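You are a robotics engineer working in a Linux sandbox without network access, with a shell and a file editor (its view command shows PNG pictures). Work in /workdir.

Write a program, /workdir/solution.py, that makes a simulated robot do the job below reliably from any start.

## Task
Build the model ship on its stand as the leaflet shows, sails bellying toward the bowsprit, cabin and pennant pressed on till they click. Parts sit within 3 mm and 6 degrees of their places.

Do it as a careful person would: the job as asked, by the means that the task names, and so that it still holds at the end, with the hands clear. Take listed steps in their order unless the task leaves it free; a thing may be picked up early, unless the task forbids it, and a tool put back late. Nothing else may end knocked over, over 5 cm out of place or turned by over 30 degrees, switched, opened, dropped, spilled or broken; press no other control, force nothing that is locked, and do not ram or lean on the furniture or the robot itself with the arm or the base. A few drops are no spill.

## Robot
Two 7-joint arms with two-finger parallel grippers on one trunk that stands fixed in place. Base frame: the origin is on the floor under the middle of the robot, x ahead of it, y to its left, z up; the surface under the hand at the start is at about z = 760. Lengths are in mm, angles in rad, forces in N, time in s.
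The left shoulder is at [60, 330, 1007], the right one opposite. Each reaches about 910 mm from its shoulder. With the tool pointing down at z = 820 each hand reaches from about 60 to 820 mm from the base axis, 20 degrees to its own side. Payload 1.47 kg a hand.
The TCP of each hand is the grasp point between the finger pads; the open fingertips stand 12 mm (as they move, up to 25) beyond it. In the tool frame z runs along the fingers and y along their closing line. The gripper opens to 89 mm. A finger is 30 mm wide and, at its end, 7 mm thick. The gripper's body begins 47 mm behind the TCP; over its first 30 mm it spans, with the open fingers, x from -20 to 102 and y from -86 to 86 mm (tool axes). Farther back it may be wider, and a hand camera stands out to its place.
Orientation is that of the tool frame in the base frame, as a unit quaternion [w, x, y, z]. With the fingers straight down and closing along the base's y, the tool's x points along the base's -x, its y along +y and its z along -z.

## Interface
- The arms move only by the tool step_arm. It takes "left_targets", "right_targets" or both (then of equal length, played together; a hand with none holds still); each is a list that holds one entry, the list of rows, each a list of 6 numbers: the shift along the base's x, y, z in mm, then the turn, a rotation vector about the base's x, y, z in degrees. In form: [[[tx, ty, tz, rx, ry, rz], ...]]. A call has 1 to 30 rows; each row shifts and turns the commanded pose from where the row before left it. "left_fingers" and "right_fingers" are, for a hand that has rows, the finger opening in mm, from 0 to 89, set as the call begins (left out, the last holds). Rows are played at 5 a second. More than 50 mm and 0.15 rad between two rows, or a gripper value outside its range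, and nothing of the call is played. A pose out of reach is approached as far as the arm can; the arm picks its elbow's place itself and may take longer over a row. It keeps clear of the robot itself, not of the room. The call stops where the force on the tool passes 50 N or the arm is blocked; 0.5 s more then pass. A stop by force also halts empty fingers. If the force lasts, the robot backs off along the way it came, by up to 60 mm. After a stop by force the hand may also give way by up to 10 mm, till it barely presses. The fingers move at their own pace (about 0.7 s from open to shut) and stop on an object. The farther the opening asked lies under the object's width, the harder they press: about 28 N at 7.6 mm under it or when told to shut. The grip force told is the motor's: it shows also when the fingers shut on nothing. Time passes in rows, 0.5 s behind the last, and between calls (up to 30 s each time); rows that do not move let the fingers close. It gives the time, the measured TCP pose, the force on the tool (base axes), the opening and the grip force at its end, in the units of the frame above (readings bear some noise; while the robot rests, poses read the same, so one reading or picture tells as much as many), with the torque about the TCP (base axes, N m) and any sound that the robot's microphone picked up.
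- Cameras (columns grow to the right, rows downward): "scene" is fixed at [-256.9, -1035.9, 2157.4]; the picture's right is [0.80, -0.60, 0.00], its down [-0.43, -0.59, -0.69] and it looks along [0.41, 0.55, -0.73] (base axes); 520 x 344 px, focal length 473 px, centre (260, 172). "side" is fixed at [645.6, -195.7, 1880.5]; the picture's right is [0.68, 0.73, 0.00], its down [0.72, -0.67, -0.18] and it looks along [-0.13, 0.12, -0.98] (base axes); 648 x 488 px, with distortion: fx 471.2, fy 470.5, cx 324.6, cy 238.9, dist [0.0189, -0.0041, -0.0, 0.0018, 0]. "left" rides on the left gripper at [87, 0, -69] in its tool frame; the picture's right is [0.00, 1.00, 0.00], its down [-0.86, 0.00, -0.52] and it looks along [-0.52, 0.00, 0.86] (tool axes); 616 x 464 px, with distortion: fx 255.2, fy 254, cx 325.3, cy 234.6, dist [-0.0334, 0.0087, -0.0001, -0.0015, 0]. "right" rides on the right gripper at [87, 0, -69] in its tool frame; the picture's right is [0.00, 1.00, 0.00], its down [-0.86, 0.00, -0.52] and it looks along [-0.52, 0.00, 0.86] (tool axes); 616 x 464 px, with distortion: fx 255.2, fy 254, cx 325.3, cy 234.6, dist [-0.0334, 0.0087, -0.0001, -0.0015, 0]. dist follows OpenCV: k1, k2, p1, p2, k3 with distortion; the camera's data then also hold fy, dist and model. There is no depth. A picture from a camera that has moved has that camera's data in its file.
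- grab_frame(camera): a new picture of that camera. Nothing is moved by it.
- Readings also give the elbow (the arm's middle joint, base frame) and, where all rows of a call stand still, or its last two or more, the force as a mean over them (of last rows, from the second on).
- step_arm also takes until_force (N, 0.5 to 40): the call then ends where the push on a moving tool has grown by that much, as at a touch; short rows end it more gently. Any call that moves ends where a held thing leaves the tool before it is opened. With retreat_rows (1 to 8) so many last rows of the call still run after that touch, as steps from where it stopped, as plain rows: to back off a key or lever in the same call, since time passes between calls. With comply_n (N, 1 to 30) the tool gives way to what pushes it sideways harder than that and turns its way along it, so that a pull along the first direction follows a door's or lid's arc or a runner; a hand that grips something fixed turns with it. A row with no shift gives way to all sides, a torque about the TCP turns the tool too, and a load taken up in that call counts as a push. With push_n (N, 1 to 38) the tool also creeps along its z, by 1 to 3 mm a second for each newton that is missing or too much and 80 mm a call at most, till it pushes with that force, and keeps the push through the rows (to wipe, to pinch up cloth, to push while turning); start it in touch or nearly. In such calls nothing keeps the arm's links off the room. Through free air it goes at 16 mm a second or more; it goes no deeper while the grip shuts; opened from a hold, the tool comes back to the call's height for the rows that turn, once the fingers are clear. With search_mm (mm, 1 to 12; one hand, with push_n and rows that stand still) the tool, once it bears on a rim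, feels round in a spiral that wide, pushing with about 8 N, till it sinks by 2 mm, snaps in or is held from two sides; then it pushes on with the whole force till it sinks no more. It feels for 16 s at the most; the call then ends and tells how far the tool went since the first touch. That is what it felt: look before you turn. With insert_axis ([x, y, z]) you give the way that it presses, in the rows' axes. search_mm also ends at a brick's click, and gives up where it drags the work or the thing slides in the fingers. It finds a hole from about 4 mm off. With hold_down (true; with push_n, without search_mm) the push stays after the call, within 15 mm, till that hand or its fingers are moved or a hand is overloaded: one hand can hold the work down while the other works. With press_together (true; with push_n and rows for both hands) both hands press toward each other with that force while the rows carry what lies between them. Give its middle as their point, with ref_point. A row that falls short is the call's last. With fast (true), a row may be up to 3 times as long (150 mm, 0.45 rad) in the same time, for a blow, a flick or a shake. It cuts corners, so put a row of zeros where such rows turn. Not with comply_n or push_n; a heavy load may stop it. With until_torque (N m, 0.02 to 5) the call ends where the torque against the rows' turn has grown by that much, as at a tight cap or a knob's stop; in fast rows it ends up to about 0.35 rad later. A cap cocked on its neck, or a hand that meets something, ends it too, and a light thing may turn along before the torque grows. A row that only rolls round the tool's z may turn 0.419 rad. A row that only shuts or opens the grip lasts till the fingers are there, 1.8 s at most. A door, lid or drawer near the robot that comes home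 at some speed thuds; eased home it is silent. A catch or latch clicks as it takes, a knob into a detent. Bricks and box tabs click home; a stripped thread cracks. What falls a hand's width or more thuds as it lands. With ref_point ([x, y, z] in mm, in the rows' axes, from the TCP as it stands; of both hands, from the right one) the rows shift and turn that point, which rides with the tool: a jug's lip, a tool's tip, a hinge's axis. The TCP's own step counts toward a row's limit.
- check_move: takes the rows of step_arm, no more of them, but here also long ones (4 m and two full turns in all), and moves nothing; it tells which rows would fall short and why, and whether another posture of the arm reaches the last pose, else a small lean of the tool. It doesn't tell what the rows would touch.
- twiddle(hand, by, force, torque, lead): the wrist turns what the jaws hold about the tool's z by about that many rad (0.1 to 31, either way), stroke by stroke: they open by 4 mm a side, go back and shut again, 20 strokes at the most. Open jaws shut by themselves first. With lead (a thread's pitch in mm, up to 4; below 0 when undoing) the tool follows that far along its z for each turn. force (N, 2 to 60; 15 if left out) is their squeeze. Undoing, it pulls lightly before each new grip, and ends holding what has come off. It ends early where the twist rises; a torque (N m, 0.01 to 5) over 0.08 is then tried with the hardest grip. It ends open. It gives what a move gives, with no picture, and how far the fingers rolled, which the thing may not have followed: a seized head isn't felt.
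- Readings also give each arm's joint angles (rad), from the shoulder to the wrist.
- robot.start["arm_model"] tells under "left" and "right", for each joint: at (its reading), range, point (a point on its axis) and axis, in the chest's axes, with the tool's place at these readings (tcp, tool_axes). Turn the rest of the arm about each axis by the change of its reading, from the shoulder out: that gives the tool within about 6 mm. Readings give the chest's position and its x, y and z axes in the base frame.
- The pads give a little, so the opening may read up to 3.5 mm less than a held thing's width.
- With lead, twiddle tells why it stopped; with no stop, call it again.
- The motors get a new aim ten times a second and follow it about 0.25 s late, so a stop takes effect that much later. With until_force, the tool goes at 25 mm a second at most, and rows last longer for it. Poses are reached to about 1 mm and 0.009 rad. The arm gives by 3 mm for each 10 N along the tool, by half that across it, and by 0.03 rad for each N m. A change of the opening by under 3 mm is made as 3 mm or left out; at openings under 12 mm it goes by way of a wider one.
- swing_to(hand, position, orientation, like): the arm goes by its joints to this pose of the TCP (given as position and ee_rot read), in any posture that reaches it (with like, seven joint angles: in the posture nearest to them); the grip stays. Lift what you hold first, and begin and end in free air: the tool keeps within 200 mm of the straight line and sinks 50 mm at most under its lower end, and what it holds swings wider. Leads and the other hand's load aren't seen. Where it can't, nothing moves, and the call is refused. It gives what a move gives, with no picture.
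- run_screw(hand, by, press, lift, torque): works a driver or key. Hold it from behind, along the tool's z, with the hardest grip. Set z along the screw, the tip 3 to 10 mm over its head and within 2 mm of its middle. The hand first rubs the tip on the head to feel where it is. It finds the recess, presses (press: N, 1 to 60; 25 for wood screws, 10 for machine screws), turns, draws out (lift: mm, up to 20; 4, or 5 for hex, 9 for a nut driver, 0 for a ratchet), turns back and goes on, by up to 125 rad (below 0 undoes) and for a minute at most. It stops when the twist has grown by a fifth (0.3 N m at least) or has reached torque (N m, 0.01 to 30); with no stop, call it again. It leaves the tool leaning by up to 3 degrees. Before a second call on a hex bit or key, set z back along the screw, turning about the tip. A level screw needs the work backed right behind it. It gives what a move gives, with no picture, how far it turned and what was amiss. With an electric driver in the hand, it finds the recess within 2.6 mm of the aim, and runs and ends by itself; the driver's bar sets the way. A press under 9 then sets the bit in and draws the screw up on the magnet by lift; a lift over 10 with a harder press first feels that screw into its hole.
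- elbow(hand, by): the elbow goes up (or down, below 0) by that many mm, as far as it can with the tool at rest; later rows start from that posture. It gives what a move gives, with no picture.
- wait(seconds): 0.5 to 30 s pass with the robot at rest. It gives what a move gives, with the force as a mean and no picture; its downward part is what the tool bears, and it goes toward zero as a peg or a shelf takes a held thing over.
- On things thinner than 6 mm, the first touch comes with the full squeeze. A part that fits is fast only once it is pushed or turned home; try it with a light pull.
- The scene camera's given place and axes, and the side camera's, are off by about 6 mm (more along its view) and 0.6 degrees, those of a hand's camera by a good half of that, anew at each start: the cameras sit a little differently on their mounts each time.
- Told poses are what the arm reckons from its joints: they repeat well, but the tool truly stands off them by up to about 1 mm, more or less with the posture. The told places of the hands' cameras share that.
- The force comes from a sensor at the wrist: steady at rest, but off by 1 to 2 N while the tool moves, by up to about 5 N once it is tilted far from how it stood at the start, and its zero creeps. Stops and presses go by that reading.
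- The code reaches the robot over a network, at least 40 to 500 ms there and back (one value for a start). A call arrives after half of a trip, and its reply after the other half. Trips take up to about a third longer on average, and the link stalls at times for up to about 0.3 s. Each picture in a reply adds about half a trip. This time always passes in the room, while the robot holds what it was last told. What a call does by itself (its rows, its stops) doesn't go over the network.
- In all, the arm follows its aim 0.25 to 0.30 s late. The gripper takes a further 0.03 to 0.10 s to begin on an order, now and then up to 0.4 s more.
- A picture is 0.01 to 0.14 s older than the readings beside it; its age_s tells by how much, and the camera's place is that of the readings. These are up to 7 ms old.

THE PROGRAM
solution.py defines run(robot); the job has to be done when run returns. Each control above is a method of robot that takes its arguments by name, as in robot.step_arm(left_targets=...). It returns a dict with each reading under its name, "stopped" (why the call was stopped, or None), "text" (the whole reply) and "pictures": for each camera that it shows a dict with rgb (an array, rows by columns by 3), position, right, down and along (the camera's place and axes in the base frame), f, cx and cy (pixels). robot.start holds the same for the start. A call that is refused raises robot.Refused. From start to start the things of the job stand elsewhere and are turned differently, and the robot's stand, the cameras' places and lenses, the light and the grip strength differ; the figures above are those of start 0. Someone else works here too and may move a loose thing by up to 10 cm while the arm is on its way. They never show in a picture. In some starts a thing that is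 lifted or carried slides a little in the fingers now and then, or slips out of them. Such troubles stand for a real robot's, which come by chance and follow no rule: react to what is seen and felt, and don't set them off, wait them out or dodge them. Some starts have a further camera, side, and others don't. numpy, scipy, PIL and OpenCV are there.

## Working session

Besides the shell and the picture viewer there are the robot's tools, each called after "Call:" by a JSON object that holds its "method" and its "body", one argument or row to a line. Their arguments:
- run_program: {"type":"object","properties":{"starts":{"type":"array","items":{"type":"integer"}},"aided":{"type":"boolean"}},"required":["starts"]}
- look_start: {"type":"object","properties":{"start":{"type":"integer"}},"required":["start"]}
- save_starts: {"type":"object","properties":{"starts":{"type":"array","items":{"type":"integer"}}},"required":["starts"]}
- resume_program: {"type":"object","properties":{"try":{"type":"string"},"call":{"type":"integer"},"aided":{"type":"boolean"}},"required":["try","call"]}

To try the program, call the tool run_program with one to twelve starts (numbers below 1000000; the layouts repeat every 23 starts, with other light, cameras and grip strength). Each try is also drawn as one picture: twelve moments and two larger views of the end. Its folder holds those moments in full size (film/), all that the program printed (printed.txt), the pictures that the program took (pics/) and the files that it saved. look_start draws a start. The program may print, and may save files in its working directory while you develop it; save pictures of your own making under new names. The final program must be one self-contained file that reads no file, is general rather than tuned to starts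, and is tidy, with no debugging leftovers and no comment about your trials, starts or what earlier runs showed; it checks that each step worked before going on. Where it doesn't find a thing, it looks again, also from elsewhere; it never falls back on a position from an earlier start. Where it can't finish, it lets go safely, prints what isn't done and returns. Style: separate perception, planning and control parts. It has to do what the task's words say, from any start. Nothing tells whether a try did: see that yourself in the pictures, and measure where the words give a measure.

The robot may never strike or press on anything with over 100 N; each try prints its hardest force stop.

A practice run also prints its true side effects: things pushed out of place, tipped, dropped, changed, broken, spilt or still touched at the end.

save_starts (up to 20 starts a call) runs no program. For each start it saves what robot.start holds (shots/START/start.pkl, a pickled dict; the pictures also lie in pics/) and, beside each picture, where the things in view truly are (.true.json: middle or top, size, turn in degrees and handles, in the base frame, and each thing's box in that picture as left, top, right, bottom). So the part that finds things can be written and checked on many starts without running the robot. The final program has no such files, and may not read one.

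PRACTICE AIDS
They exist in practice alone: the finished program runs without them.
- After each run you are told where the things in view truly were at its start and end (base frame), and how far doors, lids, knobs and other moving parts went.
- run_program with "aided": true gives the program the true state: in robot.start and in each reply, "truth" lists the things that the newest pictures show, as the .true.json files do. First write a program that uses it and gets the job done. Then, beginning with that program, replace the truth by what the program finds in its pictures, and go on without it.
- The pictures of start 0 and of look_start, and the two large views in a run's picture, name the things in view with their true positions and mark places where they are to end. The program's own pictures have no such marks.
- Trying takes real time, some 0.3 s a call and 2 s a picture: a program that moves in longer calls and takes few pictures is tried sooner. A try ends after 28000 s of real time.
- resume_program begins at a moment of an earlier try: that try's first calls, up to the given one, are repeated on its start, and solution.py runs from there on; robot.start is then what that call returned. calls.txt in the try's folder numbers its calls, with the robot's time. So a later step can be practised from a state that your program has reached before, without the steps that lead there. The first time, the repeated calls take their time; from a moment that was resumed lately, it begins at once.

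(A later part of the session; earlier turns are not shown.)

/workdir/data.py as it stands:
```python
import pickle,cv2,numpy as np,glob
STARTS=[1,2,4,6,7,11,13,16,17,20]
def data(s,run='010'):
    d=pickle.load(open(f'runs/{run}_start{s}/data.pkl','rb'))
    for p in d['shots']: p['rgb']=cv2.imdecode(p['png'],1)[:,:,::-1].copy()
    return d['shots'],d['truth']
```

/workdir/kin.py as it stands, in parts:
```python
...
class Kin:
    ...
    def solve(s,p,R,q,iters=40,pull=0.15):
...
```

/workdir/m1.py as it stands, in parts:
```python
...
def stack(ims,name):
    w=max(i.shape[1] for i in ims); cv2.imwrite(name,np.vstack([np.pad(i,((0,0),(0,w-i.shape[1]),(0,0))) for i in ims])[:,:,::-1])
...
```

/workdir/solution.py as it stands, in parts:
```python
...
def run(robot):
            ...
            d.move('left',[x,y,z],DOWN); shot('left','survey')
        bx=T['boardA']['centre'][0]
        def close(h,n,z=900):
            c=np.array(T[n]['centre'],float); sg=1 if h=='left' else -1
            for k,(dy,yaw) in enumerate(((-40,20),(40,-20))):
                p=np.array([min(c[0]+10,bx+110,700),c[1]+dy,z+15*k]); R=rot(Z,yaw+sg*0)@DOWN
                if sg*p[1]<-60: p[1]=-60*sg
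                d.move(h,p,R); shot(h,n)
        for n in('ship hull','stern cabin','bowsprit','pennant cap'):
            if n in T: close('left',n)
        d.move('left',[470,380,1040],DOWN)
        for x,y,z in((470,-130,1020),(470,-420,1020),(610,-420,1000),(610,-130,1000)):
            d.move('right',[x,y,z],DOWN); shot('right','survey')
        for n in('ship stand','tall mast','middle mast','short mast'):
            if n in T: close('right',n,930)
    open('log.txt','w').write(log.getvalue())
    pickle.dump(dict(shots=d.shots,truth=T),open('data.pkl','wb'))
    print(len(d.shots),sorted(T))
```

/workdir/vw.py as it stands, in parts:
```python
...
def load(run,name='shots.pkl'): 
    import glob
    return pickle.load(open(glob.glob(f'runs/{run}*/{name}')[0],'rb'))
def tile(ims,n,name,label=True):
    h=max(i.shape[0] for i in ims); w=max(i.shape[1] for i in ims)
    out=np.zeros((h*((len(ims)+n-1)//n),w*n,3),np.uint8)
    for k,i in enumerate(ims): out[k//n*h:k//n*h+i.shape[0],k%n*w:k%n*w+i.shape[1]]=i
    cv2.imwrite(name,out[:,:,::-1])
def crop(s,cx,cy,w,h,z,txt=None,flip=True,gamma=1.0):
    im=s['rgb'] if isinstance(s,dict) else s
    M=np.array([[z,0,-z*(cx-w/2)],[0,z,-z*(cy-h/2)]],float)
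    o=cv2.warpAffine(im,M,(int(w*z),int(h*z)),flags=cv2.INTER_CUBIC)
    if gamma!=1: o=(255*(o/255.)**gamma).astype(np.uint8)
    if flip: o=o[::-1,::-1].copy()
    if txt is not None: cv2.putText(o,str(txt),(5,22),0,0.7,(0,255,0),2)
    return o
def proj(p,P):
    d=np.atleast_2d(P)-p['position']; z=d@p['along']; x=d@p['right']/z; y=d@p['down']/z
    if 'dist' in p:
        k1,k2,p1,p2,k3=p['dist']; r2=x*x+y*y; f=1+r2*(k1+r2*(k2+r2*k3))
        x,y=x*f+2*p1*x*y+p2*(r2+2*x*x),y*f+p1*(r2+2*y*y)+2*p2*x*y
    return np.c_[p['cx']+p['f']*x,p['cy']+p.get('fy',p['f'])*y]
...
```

View /workdir/v/a.png

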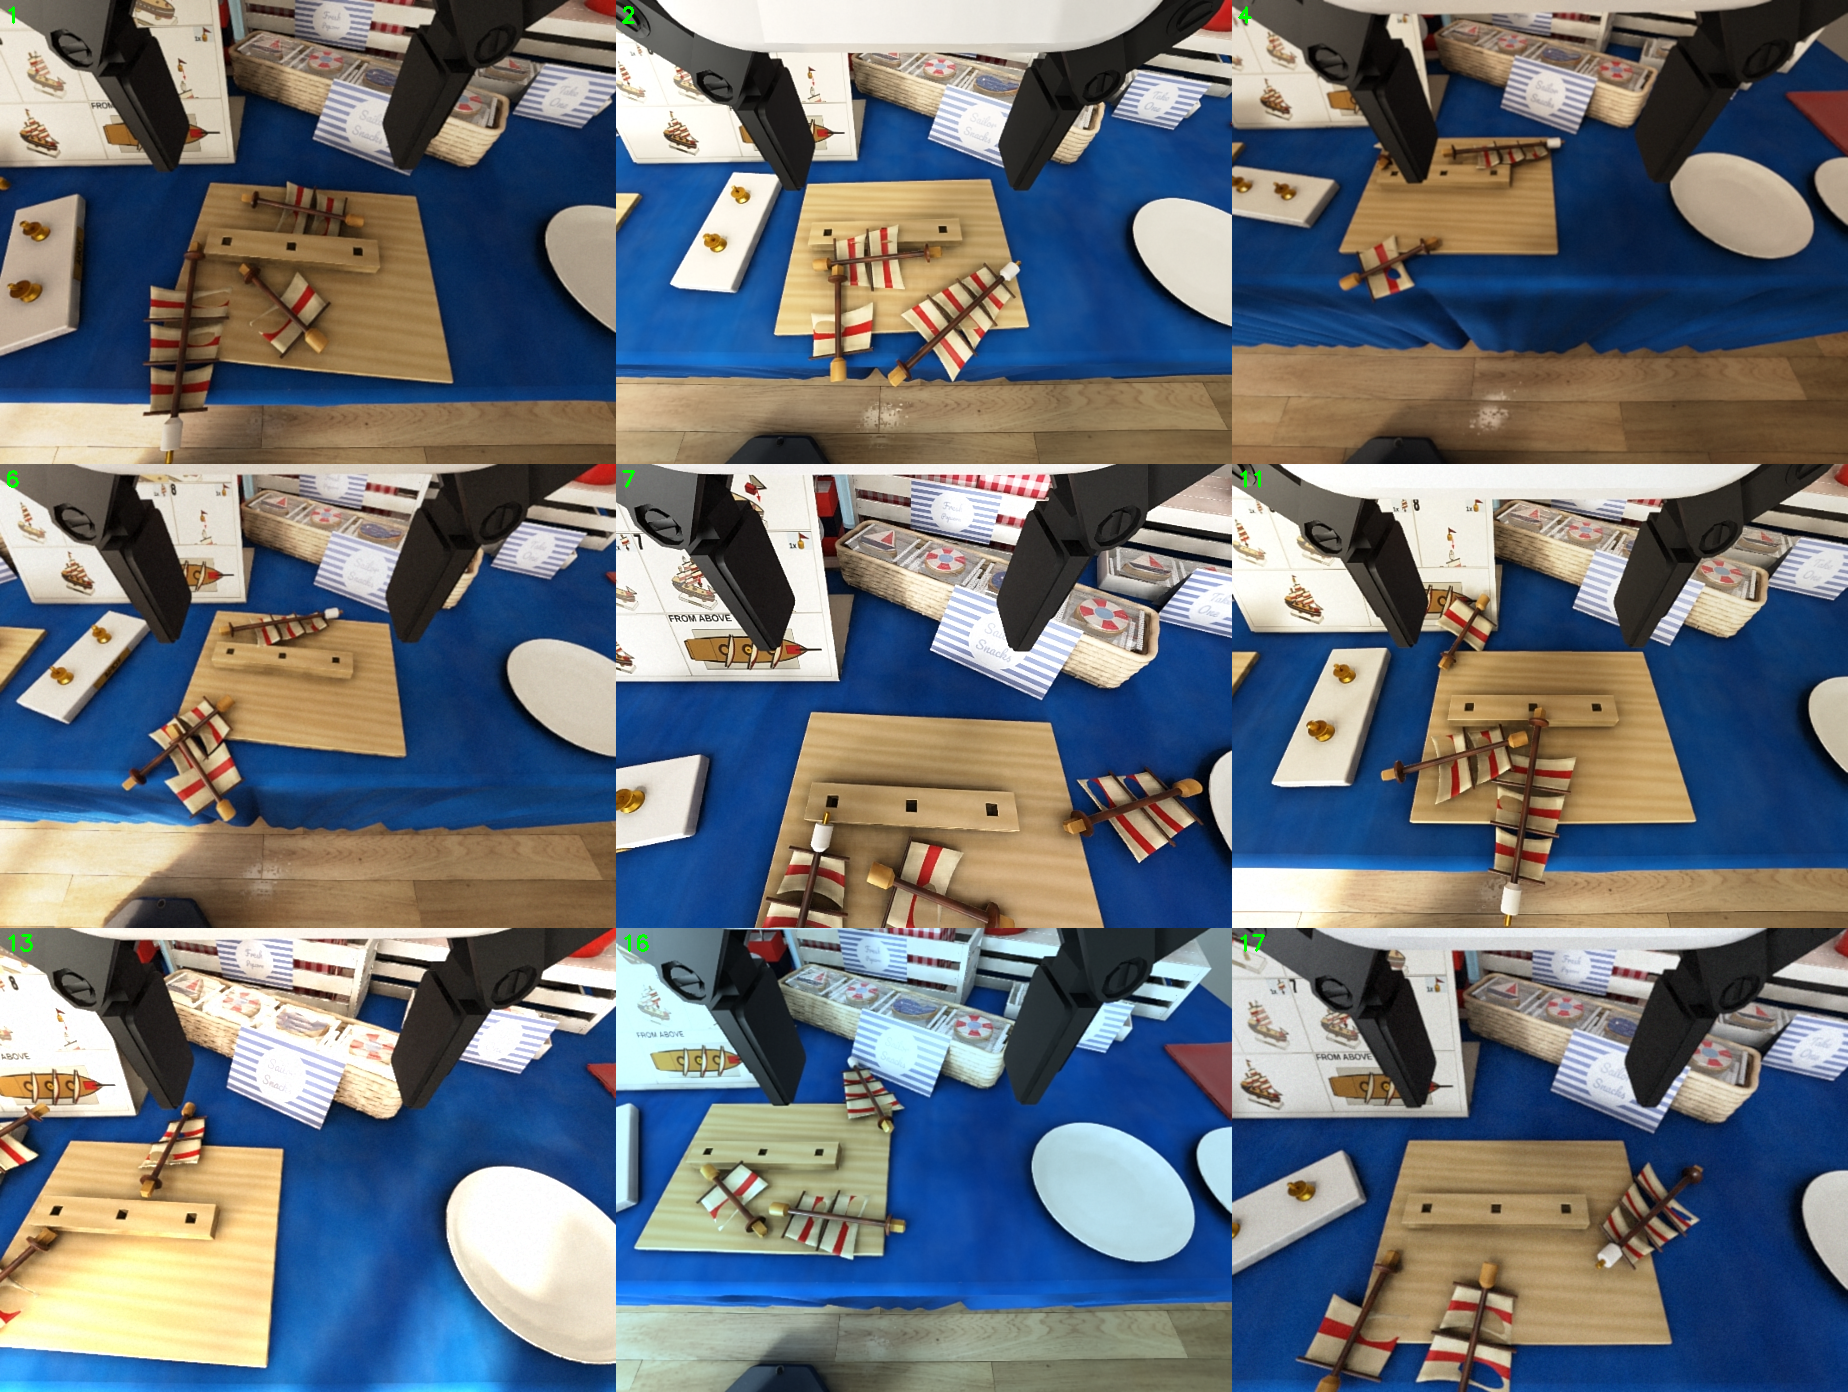

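```bash
mkdir -p /workdir/src && cd /workdir && cat > src/a_geometry.py <<'EOF'
"""Builds the model ship on its stand with two arms and their hand cameras.

Parts of this file: geometry, the shapes of the things, perception, planning, control, the job.
Lengths are in mm, forces in N. A pose is a 4x4 matrix.
"""
import itertools
from dataclasses import dataclass, field

import cv2
import numpy as np
from scipy.spatial import ConvexHull
from scipy.spatial.transform import Rotation

# ======================================================================================
# Geometry
# ======================================================================================

X, Y, Z = np.eye(3)
HANDS = ("left", "right")


def pose_of(axes=None, place=(0, 0, 0)):
    pose = np.eye(4)
    if axes is not None:
        pose[:3, :3] = axes
    pose[:3, 3] = place
    return pose


def shift(x=0.0, y=0.0, z=0.0):
    return pose_of(place=(x, y, z))


def turn(axis, degrees):
    return pose_of(Rotation.from_rotvec(np.asarray(axis) * np.radians(degrees)).as_matrix())


def inverse(pose):
    return pose_of(pose[:3, :3].T, -pose[:3, :3].T @ pose[:3, 3])


def carry(pose, points):
    return np.asarray(points) @ pose[:3, :3].T + pose[:3, 3]


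def motion(step, pivot=(0, 0, 0)):
    """The pose that turns by step[3:] (rad) about the pivot and shifts by step[:3]."""
    axes = Rotation.from_rotvec(step[3:]).as_matrix()
    return pose_of(axes, step[:3] + pivot - axes @ pivot)


def step_between(start, end):
    """Shift of the origin and rotation vector (rad) that lead from one pose to another."""
    spin = Rotation.from_matrix(end[:3, :3] @ start[:3, :3].T).as_rotvec()
    return np.r_[end[:3, 3] - start[:3, 3], spin]


def gap_between(start, end):
    """Distance and angle (degrees) between two poses."""
    step = step_between(start, end)
    return np.linalg.norm(step[:3]), np.degrees(np.linalg.norm(step[3:]))


def blend(start, end, share):
    return motion(step_between(start, end) * share, start[:3, 3]) @ start


def heading(pose):
    return np.degrees(np.arctan2(pose[1, 0], pose[0, 0]))


def lean(pose):
    return np.degrees(np.arccos(np.clip(pose[2, 2], -1, 1)))


def unit(vectors):
    return vectors / np.maximum(np.linalg.norm(vectors, axis=-1, keepdims=True), 1e-9)


def box(x, y, z):
    return np.array(list(itertools.product(x, y, z)), float)


def lathe(profile, at=(0, 0, 0), sides=20):
    """Corner points of a turned body; the profile lists (height, radius)."""
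    angles = np.arange(sides) * 2 * np.pi / sides
    grow = 2 / (1 + np.cos(np.pi / sides))
    return at + np.array([(grow * r * np.cos(a), grow * r * np.sin(a), z)
                          for z, r in profile for a in angles])


def rod(start, end, start_radius, end_radius=None):
    along = np.subtract(end, start)
    axes = Rotation.align_vectors([along], [Z])[0].as_matrix()
    profile = [(0, start_radius), (np.linalg.norm(along), end_radius or start_radius)]
    return lathe(profile, sides=10) @ axes.T + start


@dataclass
class Piece:
    """A convex piece of one colour. Only the outlines of exact pieces are measured in pictures."""
    colour: str
    points: np.ndarray
    exact: bool = True
    name: str = ""


class Shape:
    """A rigid thing made of convex pieces."""

    def __init__(self, pieces):
        self.pieces = pieces
        planes, self.first_plane, ends, sides, owner = [], [], [], [], []
        for index, piece in enumerate(pieces):
            hull = ConvexHull(piece.points)
            _, kept, face = np.unique(hull.equations.round(4), axis=0,
                                      return_index=True, return_inverse=True)
            face = face.ravel() + len(planes)
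            self.first_plane.append(len(planes))
            planes.extend(hull.equations[kept])
            for one, corners in enumerate(hull.simplices):
                for corner, other in enumerate(hull.neighbors[one]):
                    if one < other and face[one] != face[other]:
                        ends.append(piece.points[np.delete(corners, corner)])
                        sides.append((face[one], face[other]))
                        owner.append(index)
        self.planes = np.array(planes, np.float32)
        self.edge_ends, self.edge_sides, self.edge_piece = map(np.array, (ends, sides, owner))
        self.exact = np.array([piece.exact for piece in pieces])
        self.corners = np.vstack([piece.points for piece in pieces])
        self.centre = (self.corners.min(0) + self.corners.max(0)) / 2
        self.radius = np.linalg.norm(self.corners - self.centre, axis=1).max()

    def cast(self, origin, rays):
        """For rays from one origin: how far each goes till it hits, and which piece it hits."""
        reach = np.full(len(rays), np.inf)
        piece = np.zeros(len(rays), int)
        near = np.linalg.norm(np.cross(unit(rays), self.centre - origin), axis=1) < self.radius
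        if near.any():
            slope = rays[near].astype(np.float32) @ self.planes[:, :3].T
            slope[np.abs(slope) < 1e-9] = 1e-9
            cross = -(self.planes @ np.r_[origin, 1]).astype(np.float32) / slope
            enter = np.maximum.reduceat(np.where(slope < 0, cross, -np.inf), self.first_plane, axis=1)
            leave = np.minimum.reduceat(np.where(slope > 0, cross, np.inf), self.first_plane, axis=1)
            enter[(enter > leave) | (enter <= 0)] = np.inf
            reach[near], piece[near] = enter.min(1), enter.argmin(1)
        return reach, piece

    def distance(self, points):
        """How far points are from the thing at least; below zero inside it."""
        height = np.asarray(points, np.float32) @ self.planes[:, :3].T + self.planes[:, 3]
        return np.maximum.reduceat(height, self.first_plane, axis=1).min(1)

    def outline(self, eye, spacing):
        """Points on the pieces' silhouettes as seen from the eye, a given angle apart.

        Gives the points, the outward normals of the planes through the eye that touch the
        pieces there, and the pieces.
        """
        facing = self.planes @ np.r_[eye, 1] > 0
        chosen = (facing[self.edge_sides[:, 0]] != facing[self.edge_sides[:, 1]]) & self.exact[self.edge_piece]
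        start, end = self.edge_ends[chosen].transpose(1, 0, 2)
        normal = np.cross(unit(start - eye), unit(end - eye))
        total = np.r_[0, np.cumsum(np.linalg.norm(normal, axis=1) + 1e-12)]
        at = np.arange(spacing / 2, total[-1], spacing)
        edge = np.searchsorted(total, at) - 1
        share = (at - total[edge]) / np.diff(total)[edge]
        outward = self.planes[self.edge_sides[chosen], :3].sum(1)
        normal = unit(normal) * np.sign((normal * outward).sum(1))[:, None]
        points = start[edge] + share[:, None] * (end - start)[edge]
        return points, normal[edge], self.edge_piece[chosen][edge]

    def skin(self, spacing):
        """Points all over the outer surface, with their normals and pieces."""
        random = np.random.default_rng(0)
        points, normals, owner = [], [], []
        for index, piece in enumerate(self.pieces):
            hull = ConvexHull(piece.points)
            corners = piece.points[hull.simplices]
            area = np.linalg.norm(np.cross(corners[:, 1] - corners[:, 0], corners[:, 2] - corners[:, 0]), axis=1)
            count = int(np.ceil(hull.area / spacing ** 2))
            face = random.choice(len(area), count, p=area / area.sum())
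            points.append(np.einsum("nc,ncd->nd", random.dirichlet(np.ones(3), count), corners[face]))
            normals.append(hull.equations[face, :3])
            owner.append(np.full(count, index))
        points, normals, owner = map(np.concatenate, (points, normals, owner))
        outer = self.distance(points + 0.3 * normals) > 0
        return points[outer], normals[outer], owner[outer]
EOF
cat > src/b_shapes.py <<'EOF'


# ======================================================================================
# The shapes of the things
# ======================================================================================

TABLE = 760.0
BOARD = TABLE + 9
KEEL = 35.0
DECK = 45.0
BRACE = -22.0
STUDS = {"cabin": -94.0, "bowsprit": 92.0}
MAST_HOLES = {"short mast": -46.0, "tall mast": 2.5, "middle mast": 51.5}
MAST_HEIGHTS = {"short mast": 115.0, "tall mast": 185.0, "middle mast": 150.0}
# Each sail: height and half length of its yard, height and half width of its foot.
SAILS = {"short mast": [(88, 35, 37, 38)],
         "tall mast": [(76, 39, 39, 43), (116, 32.5, 79, 35), (155, 26, 119, 28)],
         "middle mast": [(79, 38, 37, 40), (123, 30, 83, 33)]}
DECK_LINE = np.array([(-125, 19.5), (-100, 23), (-70, 26), (-40, 27.3), (0, 27.7), (30, 27.4),
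                      (50, 26.3), (70, 23), (90, 17.7), (110, 8.8), (125, 0)])


def plate(x, y, z):
    """A thin marking on a level surface."""
    return box(x, y, (z - 0.1, z + 0.05))


def stand_shape():
    pieces = [Piece("white", box((-100, 100), (-42.5, 42.5), (0, 18)), name="slab"),
              Piece("brass", box((-40, 40), (-42.9, -42), (3, 15)), False, "plate")]
    for x, radius in ((-45, 3.0), (40, 4.25)):
        at = (x, 0, 0)
        pieces += [Piece("brass", lathe([(18, 11), (20, 11), (26, 6.75)], at), name="foot"),
                   Piece("brass", lathe([(26, 6.75), (33, 11), (KEEL, 11)], at), name="flange"),
                   Piece("brass", lathe([(KEEL, radius), (47, radius), (49, radius - 1.5)], at), name="pin")]
    return Shape(pieces)


def hull_ring(z, inset=0.0):
    """The hull's outline at a height."""
    length = np.interp(z, (0, 11, 26, 45), (0.81, 0.89, 0.96, 1)) - inset / 70
    beam = np.interp(z, (0, 11, 26, 34, 45), (0.4, 0.72, 0.94, 0.99, 1))
    x, y = DECK_LINE[:, 0] * length, np.maximum(DECK_LINE[:, 1] * beam - inset, 0)
    return np.c_[np.r_[x, x], np.r_[y, -y], np.full(2 * len(x), z)]


def hull_shape():
    pieces = [Piece(colour, np.vstack([hull_ring(low), hull_ring(high)]), exact, f"side{low}")
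              for colour, low, high, exact in (("red", 0, 11, False), ("brown", 11, 26, False),
                                               ("white", 26, 34, False), ("brown", 34, DECK, True))]
    deck = hull_ring(DECK, 1.3)
    pieces.append(Piece("deck", np.vstack([deck - 0.1 * Z, deck + 0.02 * Z]), name="deck"))
    pieces += [Piece("black", plate((x - 5.3, x + 5.3), (-5.3, 5.3), DECK), name="hole") for x in MAST_HOLES.values()]
    for colour, x, half, height in (("navy", STUDS["cabin"], 6, 8), ("red", STUDS["bowsprit"], 4.5, 9)):
        pieces.append(Piece(colour, chamfered(half, 0, height, 1) + (x, 0, DECK), name="stud"))
    return Shape(pieces)


def chamfered(half, base, tip, chamfer):
    """A square post from base to tip."""
    full, narrow = (-half, half), (chamfer - half, half - chamfer)
    return np.vstack([box(full, full, (base, tip - np.sign(tip - base) * chamfer)), box(narrow, narrow, (tip,))])


def cabin_shape():
    pieces = [Piece("navy", box((-21, 21), (-20, 20), (0, 23)), name="walls"),
              Piece("deck", box((-24, 24), (-23, 23), (23, 26)), name="roof"),
              Piece("black", box((-6, 6), (-6, 6), (-0.05, 1)), False, "socket")]
    pieces += [Piece("yellow", box((x - 3, x + 3), (-20.2, 20.2), (9, 16)), name="window") for x in (-12, 0, 12)]
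    return Shape(pieces)


def bowsprit_shape():
    jib = np.array([(58, 0, 33), (18, 0, 58), (18, 0, 22)])
    return Shape([Piece("red", box((-9.5, 16.5), (-9, 9), (0, 16)), name="block"),
                  Piece("brown", rod((12, 0, 14), (62, 0, 30), 3.0, 2.0), name="spar"),
                  Piece("brown", rod((17, 0, 16), (17, 0, 60), 1.0), name="staff"),
                  Piece("cream", np.vstack([jib + 0.4 * Y, jib - 0.4 * Y]), False, "jib")])


def pennant_shape():
    flag = np.array([(1, 0, 26), (1, 0, 38), (28.5, 0, 32)])
    return Shape([Piece("yellow", lathe([(0, 7.5), (15, 7.5), (18, 2)]), name="cap"),
                  Piece("yellow", lathe([(17, 1.75), (40, 1.75)], sides=10), name="staff"),
                  Piece("red", np.vstack([flag + 0.3 * Y, flag - 0.3 * Y]), name="flag")])


def sail_band(sail, upper, lower):
    """The part of a sail between two shares of its drop."""
    top, top_half, foot, foot_half = sail
    across, drop = (grid.ravel() for grid in np.meshgrid(np.linspace(-1, 1, 5), (upper, lower)))
    belly = 5 + (3 + 11 * (1 - across ** 2)) * np.sin(2.2 * drop)
    width = across * (0.9 * top_half + drop * (foot_half - 0.9 * top_half))
    return np.c_[belly, width, top - 1.5 + drop * (foot + 4 * (1 - across ** 2) - top + 1.5)]


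def mast_shape(name):
    top = MAST_HEIGHTS[name]
    knob = [(top - 23, 3.5), (top - 19, 7.6), (top - 1, 7.6), (top, 6.8)]
    pieces = [Piece("tan", chamfered(5, 0, -15, 1.5), name="peg"),
              Piece("brown", lathe([(0, 10.5), (3, 10.5), (6, 5)]), name="collar"),
              Piece("brown", lathe([(5, 3.9), (top - 22, 3.3)]), name="shaft"),
              Piece("white" if name == "tall mast" else "tan", lathe(knob), name="knob")]
    if name == "tall mast":
        pieces.append(Piece("brass", lathe([(top, 2.75), (top + 8.5, 2.75), (top + 10, 1.8)], sides=12), name="pin"))
    braced = turn(Z, BRACE)
    for sail in SAILS[name]:
        height, half = sail[:2]
        pieces.append(Piece("brown", carry(braced, rod((4.5, -half, height), (4.5, half, height), 1.35)), name="yard"))
        for colour, upper, lower in (("cream", 0, 0.4), ("red", 0.4, 0.65), ("cream", 0.65, 1)):
            pieces.append(Piece(colour, carry(braced, sail_band(sail, upper, lower)), False, "sail"))
    return Shape(pieces)


def board_shape():
    return Shape([Piece("wood", box((-155, 155), (-120, 120), (0, BOARD - TABLE)), name="board")])


def fingertip(opening):
    """How far the fingertips stand beyond the TCP."""
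    return np.sqrt(52 ** 2 - ((opening - 21) / 2) ** 2) - 27


def gripper_shape(opening):
    tip, half = fingertip(opening), opening / 2
    pieces = [Piece("white", np.vstack([box((-22, 28), (-51, 51), (-47,)),
                                        box((-37, 37), (-51, 51), (-80, -150))]), False, "body"),
              Piece("black", box((-55, -30), (-17, 17), (-112, -78)), False, "plug"),
              Piece("black", np.vstack([box((73, 106), (-15, 15), (-95, -66)),
                                        box((37,), (-15, 15), (-125, -105))]), False, "camera"),
              Piece("white", lathe([(-285, 40), (-150, 40)], sides=8), False, "wrist")]
    for side in (-1, 1):
        def span(near, far):
            return side * near, side * far
        knuckle = box((-9, 9), span(half + 4, half + 21), (tip - 62, tip - 40))
        link = box((-8, 8), span(10, 55 + 0.37 * (opening - 8)), (-65, -40))
        pieces += [Piece("black", box((-15, 15), span(half, half + 7), (tip - 12, tip)), name="tip"),
                   Piece("black", box((-15, 15), span(half, half + 13), (tip - 39, tip - 12)), name="pad"),
                   Piece("black", knuckle, False, "knuckle"),
                   Piece("black", np.vstack([knuckle[knuckle[:, 2] < tip - 50], link]), False, "link")]
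    return Shape(pieces)


SHAPES = {"stand": stand_shape(), "hull": hull_shape(), "cabin": cabin_shape(), "bowsprit": bowsprit_shape(),
          "pennant": pennant_shape(), "board": board_shape(), **{name: mast_shape(name) for name in MAST_HOLES}}
EOF
cat > src/c_vision.py <<'EOF'


# ======================================================================================
# Perception
# ======================================================================================

# For each colour: its usual shade (red, green, blue) and how far its brightness, its
# red-to-green and its blue-to-green ratio stray from that (natural logarithms).
PALETTE = {"white": ((195, 195, 192), (0.30, 0.05, 0.07)),
           "wood": ((185, 148, 88), (0.30, 0.06, 0.12)),
           "cloth": ((8, 58, 125), (0.35, 0.35, 0.15)),
           "deck": ((150, 92, 30), (0.35, 0.09, 0.25)),
           "brown": ((72, 36, 24), (0.40, 0.15, 0.15)),
           "red": ((180, 32, 28), (0.35, 0.30, 0.18)),
           "navy": ((16, 20, 42), (0.45, 0.18, 0.25)),
           "black": ((22, 21, 20), (0.50, 0.12, 0.14)),
           "yellow": ((200, 140, 18), (0.35, 0.10, 0.35)),
           "brass": ((140, 95, 18), (0.55, 0.12, 0.40)),
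           "tan": ((195, 140, 62), (0.35, 0.08, 0.18)),
           "cream": ((185, 165, 125), (0.35, 0.07, 0.14))}
COLOURS = list(PALETTE)
UNKNOWN = len(COLOURS)


def tone(rgb):
    """Brightness and two colour ratios, as logarithms."""
    red, green, blue = np.moveaxis(np.log(np.asarray(rgb, np.float32) + 12), -1, 0)
    return np.stack([(red + green + blue) / 3, red - green, blue - green], -1)


def colour_codes(shape):
    return np.array([COLOURS.index(piece.colour) for piece in shape.pieces])


class Camera:
    """A hand's camera, with what has been learnt about its seat and its colour cast."""

    def __init__(self, hand):
        self.hand = hand
        self.error = np.zeros(6)
        self.certainty = np.diag(1 / np.array([3.0] * 3 + [0.006] * 3) ** 2)
        self.gain = np.ones(3)

    def balance(self, views):
        """Sets the colour gain so that the white things in these views look white."""
        pixels = np.vstack([view.image[::4, ::4].reshape(-1, 3) for view in views])
        pixels = pixels[(pixels.min(1) > 90) & (pixels.max(1) < 250)]
        ratios = np.log(pixels[:, [0, 2]] / pixels[:, 1:2])
        cast = np.zeros(2)
        for width in (0.2, 0.2, 0.14, 0.1, 0.07):
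            weight = np.exp(-((ratios - cast) ** 2).sum(1) / (2 * width ** 2)) + 1e-12
            cast = weight @ ratios / weight.sum()
        self.gain = np.exp(-np.r_[cast[0], 0, cast[1]])


class View:
    """A picture without distortion, and where both hands were when it was taken."""

    def __init__(self, camera, picture, tools, openings):
        self.camera, self.hand, self.tools, self.openings = camera, camera.hand, tools, openings
        self.focal = picture["f"]
        self.centre = np.array([picture["cx"], picture["cy"]])
        lens = np.array([[self.focal, 0, picture["cx"]], [0, picture.get("fy", self.focal), picture["cy"]], [0, 0, 1]])
        plain = lens.copy()
        plain[1, 1] = self.focal
        self.size = picture["rgb"].shape[1::-1]
        maps = cv2.initUndistortRectifyMap(lens, np.array(picture.get("dist", [0.0] * 5)), None, plain,
                                           self.size, cv2.CV_32FC1)
        self.image = cv2.remap(np.asarray(picture["rgb"], np.float32), *maps, cv2.INTER_CUBIC,
                               borderMode=cv2.BORDER_REPLICATE).clip(0, 255)
        axes = Rotation.from_matrix(np.c_[picture["right"], picture["down"], picture["along"]]).as_matrix()
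        self.seat = inverse(tools[self.hand]) @ pose_of(axes, picture["position"])
        self.stray = np.zeros(6)

    def tool(self, hand):
        """A tool's pose; the camera's own one with the arm's stray from its reading."""
        return self.tools[hand] @ motion(self.stray) if hand == self.hand else self.tools[hand]

    def eye(self):
        return self.tool(self.hand) @ self.seat @ motion(self.camera.error)

    def pixels(self, points):
        """Where points of the camera's frame show."""
        return self.centre + self.focal * points[..., :2] / np.maximum(points[..., 2:], 1)

    def rays(self, pixels):
        return np.c_[(pixels - self.centre) / self.focal, np.ones(len(pixels))]

    def covers(self, pixels, margin):
        return ((pixels > margin) & (pixels < np.array(self.size) - 1 - margin)).all(-1)

    def sample(self, pixels):
        return cv2.remap(self.image, pixels.astype(np.float32), None, cv2.INTER_LINEAR,
                         borderMode=cv2.BORDER_REPLICATE)

    def unlikeness(self, rgb, codes):
        """How many usual strays (squared) shades are off the colours with these codes."""
        usual, stray = (np.array(column, np.float32) for column in zip(*PALETTE.values()))
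        return (((tone(rgb * self.camera.gain) - tone(usual)[codes]) / stray[codes]) ** 2).sum(-1)


@dataclass(eq=False)
class Body:
    """A thing at a pose: in the room, or in the tool frame of the hand that holds it."""
    shape: Shape
    pose: np.ndarray
    hand: str = None

    def seen_from(self, view):
        return inverse(view.eye()) @ (view.tool(self.hand) @ self.pose if self.hand else self.pose)


def first_hits(view, bodies, pixels):
    """Depth, body and piece that the rays through these pixels meet first."""
    rays = view.rays(pixels)
    depth = np.full(len(rays), np.inf)
    owner, piece = np.full(len(rays), -1), np.zeros(len(rays), int)
    for index, body in enumerate(bodies):
        eye = inverse(body.seen_from(view))
        reach, hit = body.shape.cast(eye[:3, 3], rays @ eye[:3, :3].T)
        nearer = reach < depth
        depth[nearer], owner[nearer], piece[nearer] = reach[nearer], index, hit[nearer]
    return depth, owner, piece


class Outline:
    """The colour borders that a body should show in a view, and the borders found near them."""

    def __init__(self, view, body, others, spacing=3.0):
        self.view, self.body = view, body
        seen = body.seen_from(view)
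        points, normals, pieces = body.shape.outline(inverse(seen)[:3, 3], spacing / view.focal)
        near = carry(seen, points)
        normals = unit((normals @ seen[:3, :3].T)[:, :2])
        pixels = view.pixels(near)
        keep = (near[:, 2] > 20) & view.covers(pixels, 4)
        points, normals, pieces, pixels, depth = (a[keep] for a in (points, normals, pieces, pixels, near[:, 2]))
        bodies = [body] + others
        hits = first_hits(view, bodies, np.vstack([pixels + side * normals for side in (-0.3, 1.2, -2.5)]))
        depths, owners, hit_pieces = (a.reshape(3, -1) for a in hits)
        beyond = np.full(len(points), UNKNOWN)
        for index, other in enumerate(bodies):
            here = owners[1] == index
            beyond[here] = np.where(other.shape.exact, colour_codes(other.shape), UNKNOWN)[hit_pieces[1, here]]
        inside = colour_codes(body.shape)[pieces]
        hidden = ((depths < depth - 3) & (owners != 0))[1:].any(0)
        keep = (owners[0] == 0) & (hit_pieces[0] == pieces) & (beyond != inside) & ~hidden
        self.points, self.normals, self.pieces, self.inside, self.beyond = (
            a[keep] for a in (points, normals, pieces, inside, beyond))
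        self.targets = pixels[keep]
        self.trust = np.zeros(keep.sum())

    def match(self, span):
        """Looks across each border point, up to span pixels, for the border that suits best."""
        view = self.view
        if not len(self.points):
            return
        pixels = view.pixels(carry(self.body.seen_from(view), self.points))
        steps = np.arange(-span - 2, span + 2.1, 0.5)
        line = pixels[:, None] + steps[:, None] * self.normals[:, None]
        along = (self.normals[:, ::-1] * (-1, 1))[:, None]
        rgb = sum(view.sample(line + side * along) for side in (-1, 0, 1)) / 3
        rise = np.linalg.norm(rgb[:, 2:] - rgb[:, :-2], axis=-1)[:, 2:-2]
        before, slope, after = rise[:, :-2], rise[:, 1:-1], rise[:, 2:]
        inner, outer = rgb[:, 1:-7], rgb[:, 7:-1]
        contrast = np.linalg.norm(inner - outer, axis=-1) / (np.linalg.norm(inner + outer, axis=-1) / 2 + 40)
        own, own_outer = (view.unlikeness(side, self.inside[:, None]) for side in (inner, outer))
        beyond = np.minimum(self.beyond, UNKNOWN - 1)[:, None]
        other = np.where(self.beyond[:, None] < UNKNOWN, view.unlikeness(outer, beyond), 0)
        suits = (1 + own / 14) ** -2 * (1 + other / 30) ** -1 / (1 + np.exp(np.clip((own - own_outer) / 3 - 1, -9, 9)))
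        score = (slope > before) * (slope >= after) * suits * contrast ** 2 / (contrast ** 2 + 0.12 ** 2)
        rows = np.arange(len(score))
        best = (score * np.exp(-(steps[4:-4] / span) ** 2)).argmax(1)
        bend = np.maximum((2 * slope - before - after)[rows, best], 1e-6)
        offset = steps[4:-4][best] + np.clip(0.25 * (after - before)[rows, best] / bend, -0.25, 0.25)
        self.targets = pixels + offset[:, None] * self.normals
        self.trust = score[rows, best]

    def misses(self):
        """How far the found borders are from the model's (pixels), the points as the camera sees them,
        and how a point's move changes its miss."""
        near = carry(self.body.seen_from(self.view), self.points)
        miss = ((self.targets - self.view.pixels(near)) * self.normals).sum(1)
        pull = np.c_[self.normals, -(self.normals * near[:, :2]).sum(1) / near[:, 2]] * self.view.focal / near[:, 2:]
        return miss, near, pull

    def agreement(self):
        """For each border point, from 0 to 1: whether the picture shows it where the model has it."""
        return np.minimum(2 * self.trust, 1) * np.exp(-(self.misses()[0] / 1.5) ** 2)


def leverage(points, pull, frame, pivot=(0, 0, 0)):
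    """How the misses change with a motion in a frame, about a pivot of that frame."""
    return np.c_[pull @ frame[:3, :3], np.cross(points - carry(frame, pivot), pull) @ frame[:3, :3]]


@dataclass
class Slack:
    """How far a body may be off its believed pose: shifts (mm) and turns (degrees) about a pivot."""
    shifts: tuple
    turns: tuple
    pivot: np.ndarray = None

    def weights(self):
        return 1 / np.r_[np.broadcast_to(self.shifts, 3), np.radians(np.broadcast_to(self.turns, 3))] ** 2


ARM_STRAY = Slack(0.5, 0.06)
GRIPPERS = {}


def gripper(opening):
    key = round(min(max(opening, 0), 89) * 2) / 2
    if key not in GRIPPERS:
        GRIPPERS[key] = gripper_shape(key)
    return GRIPPERS[key]


def hands_in(view):
    return [Body(gripper(view.openings[hand]), np.eye(4), hand) for hand in HANDS]


def fit(views, movable, scenery=(), spans=(9, 6, 4, 3, 2), calibrate=False):
    """Moves bodies till their outlines lie on the borders in the views.

    movable maps each body to its slack. The arm's stray in each view is found along with them,
    and with calibrate the cameras' seats too. Gives the outlines as they end.
    """
    bodies = list(movable)
    cameras = list({view.hand: view.camera for view in views}.values()) if calibrate else []
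    slot = {id(item): slice(6 * i, 6 * i + 6) for i, item in enumerate(bodies + list(views) + cameras)}
    size = 6 * len(slot)
    pivots = {body: carry(body.pose, body.shape.centre) if slack.pivot is None else slack.pivot
              for body, slack in movable.items()}
    prior, moved = np.zeros((size, size)), np.zeros(size)
    for item, weights in ([(body, np.diag(movable[body].weights())) for body in bodies]
                          + [(view, np.diag(ARM_STRAY.weights())) for view in views]
                          + [(camera, camera.certainty) for camera in cameras]):
        prior[slot[id(item)], slot[id(item)]] = weights
    for view in views:
        view.stray = np.zeros(6)
    for span in spans:
        outlines = []
        for view in views:
            present = bodies + list(scenery) + hands_in(view)
            measured = bodies + [body for body in present[-2:] if calibrate and body.hand == view.hand]
            outlines += [Outline(view, body, [other for other in present if other is not body]) for body in measured]
        for outline in outlines:
            outline.match(span)
        for _ in range(3):
            system, goal = prior.copy(), -prior @ moved
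            for outline in outlines:
                view, body = outline.view, outline.body
                miss, points, pull = outline.misses()
                rows = np.zeros((len(miss), size))
                room = inverse(view.eye())
                if body in movable:
                    frame = room @ view.tool(body.hand) if body.hand else room
                    rows[:, slot[id(body)]] = leverage(points, pull, frame, pivots[body] + moved[slot[id(body)]][:3])
                if body.hand != view.hand:
                    rows[:, slot[id(view)]] = -leverage(points, pull, room @ view.tool(view.hand))
                if calibrate:
                    rows[:, slot[id(view.camera)]] = -leverage(points, pull, np.eye(4))
                weight = outline.trust / (1 + (miss / (0.3 * span)) ** 2) ** 2 / (0.35 * span) ** 2
                system += rows.T @ (rows * weight[:, None])
                goal += rows.T @ (miss * weight)
            step = np.linalg.solve(system, goal)
            for body in bodies:
                body.pose = motion(step[slot[id(body)]], pivots[body] + moved[slot[id(body)]][:3]) @ body.pose
            for view in views:
                view.stray = view.stray + step[slot[id(view)]]
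            for camera in cameras:
                camera.error = camera.error + step[slot[id(camera)]]
            moved += step
    for camera in cameras:
        camera.certainty = np.linalg.inv(np.linalg.inv(system)[slot[id(camera)], slot[id(camera)]])
    return outlines
EOF
cat > lib.py <<'EOF'
import glob as _g, os as _os
for _f in sorted(_g.glob('/workdir/src/*.py')): exec(compile(open(_f).read(),_f,'exec'))
import pickle,time
from vw import tile
np.set_printoptions(precision=2,suppress=True,linewidth=170)
def qpose(p): return pose_of(p[1],p[0])
def mkviews(S,cams=None):
    cams=cams or {h:Camera(h) for h in HANDS}
    V=[View(cams[s['cam']],s,{h:qpose(s[h+'_pose']) for h in HANDS},{h:s[h+'_w'] for h in HANDS}) for s in S]
    return V,cams
def overlay(view,bodies,z=3,box=None,scenery=(),outl=None,txt=None,size=None,draw=True,gamma=0.8,hands=False):
    present=list(bodies)+list(scenery)+hands_in(view)
    if hands: bodies=list(bodies)+[b for b in present[-2:] if b.hand==view.hand]
    O=[Outline(view,b,[o for o in present if o is not b],spacing=2.0) for b in bodies]
    for o in O: o.match(2)
    if box is None:
        px=np.vstack([view.pixels(carry(b.seen_from(view),b.shape.corners)) for b in bodies[:1]]); px=np.clip(px,0,view.size)
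        box=np.r_[px.min(0)-8,px.max(0)+8]
    x0,y0,x1,y1=box
    if size:
        z=min(size[0]/(x1-x0),size[1]/(y1-y0)); cx,cy=(x0+x1)/2,(y0+y1)/2; x0,x1=cx-size[0]/z/2,cx+size[0]/z/2; y0,y1=cy-size[1]/z/2,cy+size[1]/z/2
    M=np.array([[-z,0,z*x1],[0,-z,z*y1]],float)
    im=cv2.warpAffine(view.image,M,(int(round((x1-x0)*z)),int(round((y1-y0)*z))),flags=cv2.INTER_CUBIC)
    im=(255*(im.clip(0,255)/255)**gamma).astype(np.uint8)
    if draw:
      for o in O:
        if not len(o.points): continue
        px=view.pixels(carry(o.body.seen_from(view),o.points)); q=px@M[:,:2].T+M[:,2]
        for p,a in zip(q,o.agreement()): cv2.circle(im,(int(p[0]*8),int(p[1]*8)),8,(0,255,0) if a>0.4 else (255,0,255),-1,cv2.LINE_AA,3)
    if txt is not None: cv2.putText(im,str(txt),(4,18),0,0.55,(0,255,255),2)
    return im
def tpose(t,name):
    "upright pose from truth"
    sh=SHAPES[name]; return shift(*t['centre'])@turn(Z,t['yaw'])@shift(*-sh.centre)
TN={'stand':'ship stand','hull':'ship hull','cabin':'stern cabin','bowsprit':'bowsprit','pennant':'pennant cap','tall mast':'tall mast','middle mast':'middle mast','short mast':'short mast'}
def quality(O,body=None):
    a=np.concatenate([o.agreement() for o in O if body is None or o.body is body]+[[]]); return (round(a.mean(),2) if len(a) else 0),len(a)
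EOF
cat > t1.py <<'EOF'
from lib import *
from data import *
S,T=data(2); V,C=mkviews(S)
for h in HANDS: C[h].balance([v for v in V if v.hand==h]); print(C[h].gain)
B={n:Body(SHAPES[n],tpose(T[TN[n]],n)) for n in('stand','hull','cabin','bowsprit','pennant')}
for k in 'AB':
    t=T['board'+k]; B[k]=Body(SHAPES['board'],shift(*t['centre'][:2],TABLE)@turn(Z,t['yaw']))
t0=time.time()
mov={b:Slack((5,5,0.5),(0.2,0.2,5)) for b in B.values()}
O=fit(V[:12],mov,calibrate=True,spans=(12,9,6,4,3,2)); print(time.time()-t0,C['left'].error*[1,1,1,100,100,100])
for n,b in B.items(): print(n,quality(O,b),carry(b.pose,b.shape.centre),heading(b.pose),T[TN.get(n,'board'+n)]['centre'],T[TN.get(n,'board'+n)]['yaw'])
sz=(600,450)
tile([overlay(V[4],[B['hull']],size=sz),overlay(V[6],[B['cabin']],size=sz),overlay(V[8],[B['bowsprit']],size=sz),overlay(V[10],[B['pennant']],size=sz),overlay(V[3],[B['stand']],size=sz),overlay(V[4],[],box=(130,255,280,400),size=sz,hands=True)],3,'v/a.png')
EOF
python3 t1.py
```

```text
[0.93 1.   1.22]
[0.96 1.   1.1 ]
1.8091802597045898 [-0.55 -1.51  1.17 -0.86  0.97 -0.23]
stand (np.float64(0.57), 752) [ 588.43 -162.8   784.37] 175.8075662601291 [589.0, -158.0, 784.0] 176.0
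hull (np.float64(0.46), 3719) [597.92 193.44 797.11] -91.77604352506371 [601.0, 195.0, 796.0] -92.0
cabin (np.float64(0.37), 638) [470.84 329.88 782.43] 90.81385930231647 [474.0, 331.0, 782.0] 91.0
bowsprit (np.float64(0.57), 356) [446.93  52.45 799.13] 116.5891542914054 [449.0, 55.0, 799.0] 116.0
pennant (np.float64(0.55), 373) [458.2  122.84 789.42] 127.60898566177515 [462.0, 125.0, 789.0] 124.0
A (np.float64(0.32), 1649) [538.13 190.27 764.41] -91.78556086576211 [541.0, 192.0, 771.0] -92.0
B (np.float64(0.3), 168) [ 554.59 -414.7   764.46] -88.60017582104906 [557.0, -410.0, 774.0] -89.0
```

View /workdir/v/a.png

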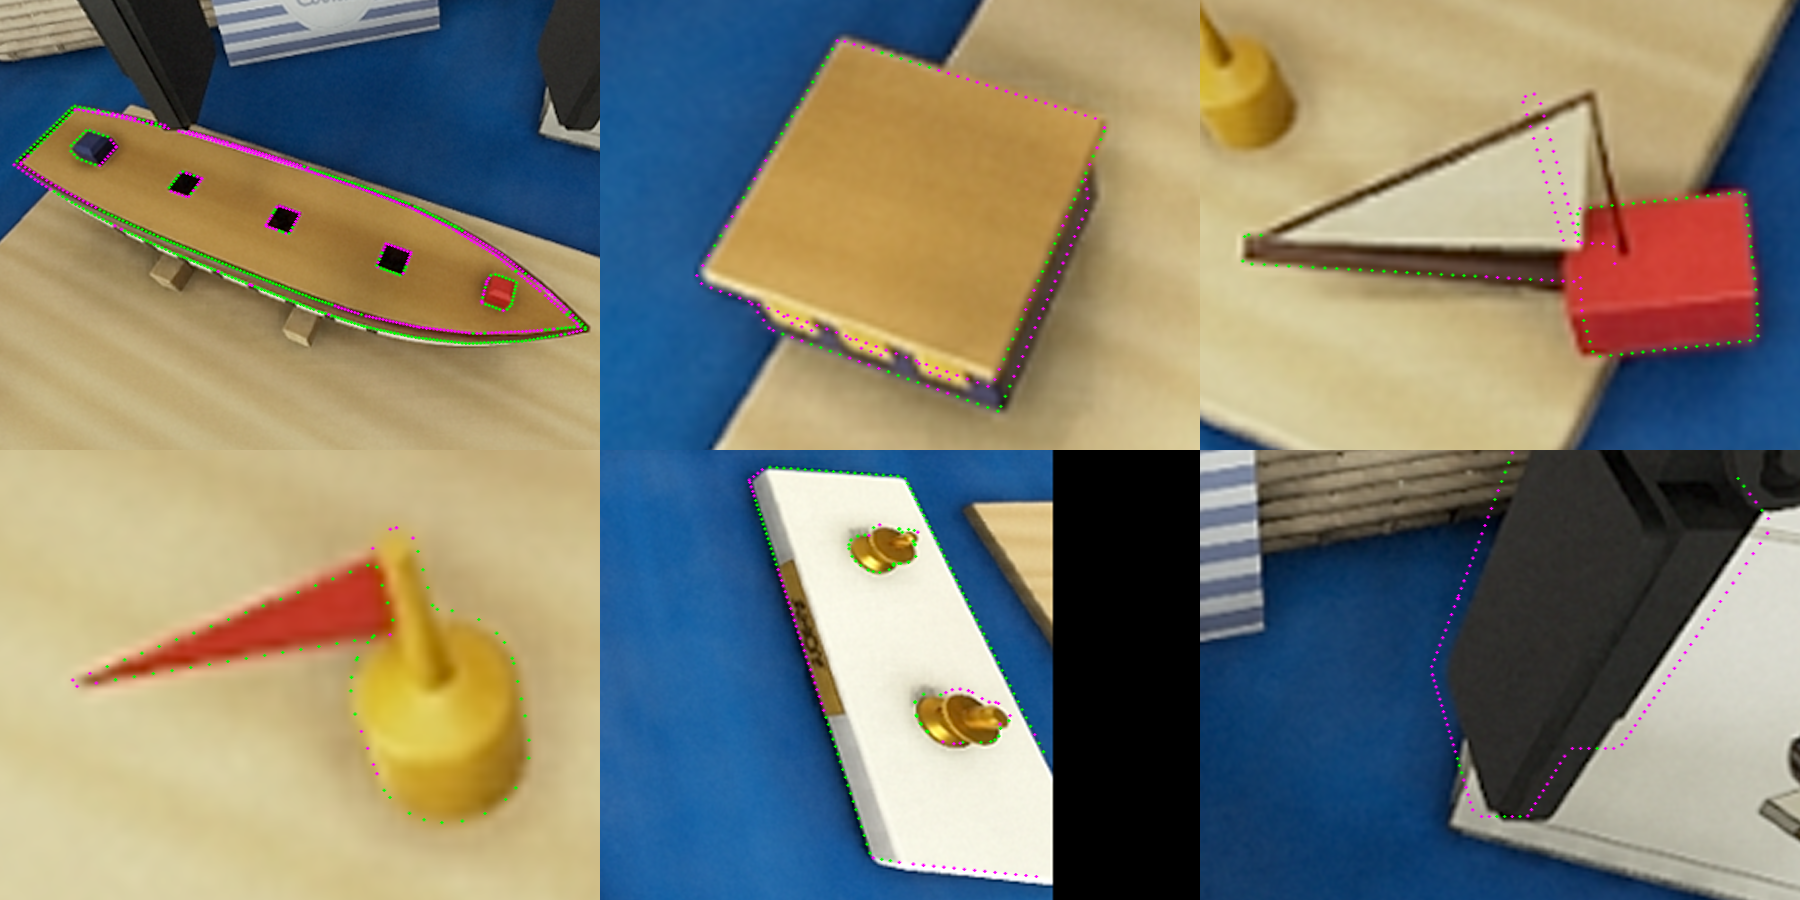

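```bash
cd /workdir && cat > t2.py <<'EOF'
from lib import *
from vw import load,crop
S=load('009'); S7=load('007')
def cc(s,h,w=200,z=3,txt=''):
    from vw import proj
    p=s[h+'_pose'][0]+s[h+'_pose'][1][:,2]*20; u=proj(s,p)[0]; return crop(s,u[0],u[1],w,w*0.75,600/w,txt=txt,gamma=0.7)
print([(i,s['tag'],s['cam'][0]) for i,s in enumerate(S) if 10<=i<=18],[(i,s['tag'],s['cam'][0]) for i,s in enumerate(S7)])
tile([cc(S[i],'left',220,txt=i) for i in (13,14,15,16,17,18)],3,'v/a.png')
EOF
python3 t2.py
```

```text
[(10, 'bowsprit_up', 'l'), (11, 'bowsprit_side0', 'r'), (12, 'bowsprit_side60', 'r'), (13, 'bowsprit_side90', 'r'), (14, 'bowsprit_side120', 'r'), (15, 'bowsprit_side270', 'r'), (16, 'bowsprit_under50', 'r'), (17, 'bowsprit_under85', 'r'), (18, 'bowsprit_near', 'r')] [(0, 'cabin_pre', 'l'), (1, 'cabin_held', 'l'), (2, 'cabin_up', 'l'), (3, 'cabin_side0', 'r'), (4, 'cabin_side180', 'r'), (5, 'cabin_side270', 'r'), (6, 'cabin_under50', 'r'), (7, 'cabin_under85', 'r'), (8, 'bowsprit_pre', 'l'), (9, 'bowsprit_held', 'l'), (10, 'bowsprit_up', 'l'), (11, 'bowsprit_side180', 'r'), (12, 'pennant_pre', 'l'), (13, 'pennant_held', 'l'), (14, 'pennant_up', 'l'), (15, 'pennant_side0', 'r'), (16, 'pennant_side270', 'r'), (17, 'hull_pre', 'l'), (18, 'hull_held', 'l'), (19, 'hull_up', 'l'), (20, 'hull_side0', 'r'), (21, 'hull_side90', 'r'), (22, 'hull_side180', 'r'), (23, 'hull_side270', 'r'), (24, 'hull_under50', 'r'), (25, 'hull_under85', 'r')]
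```

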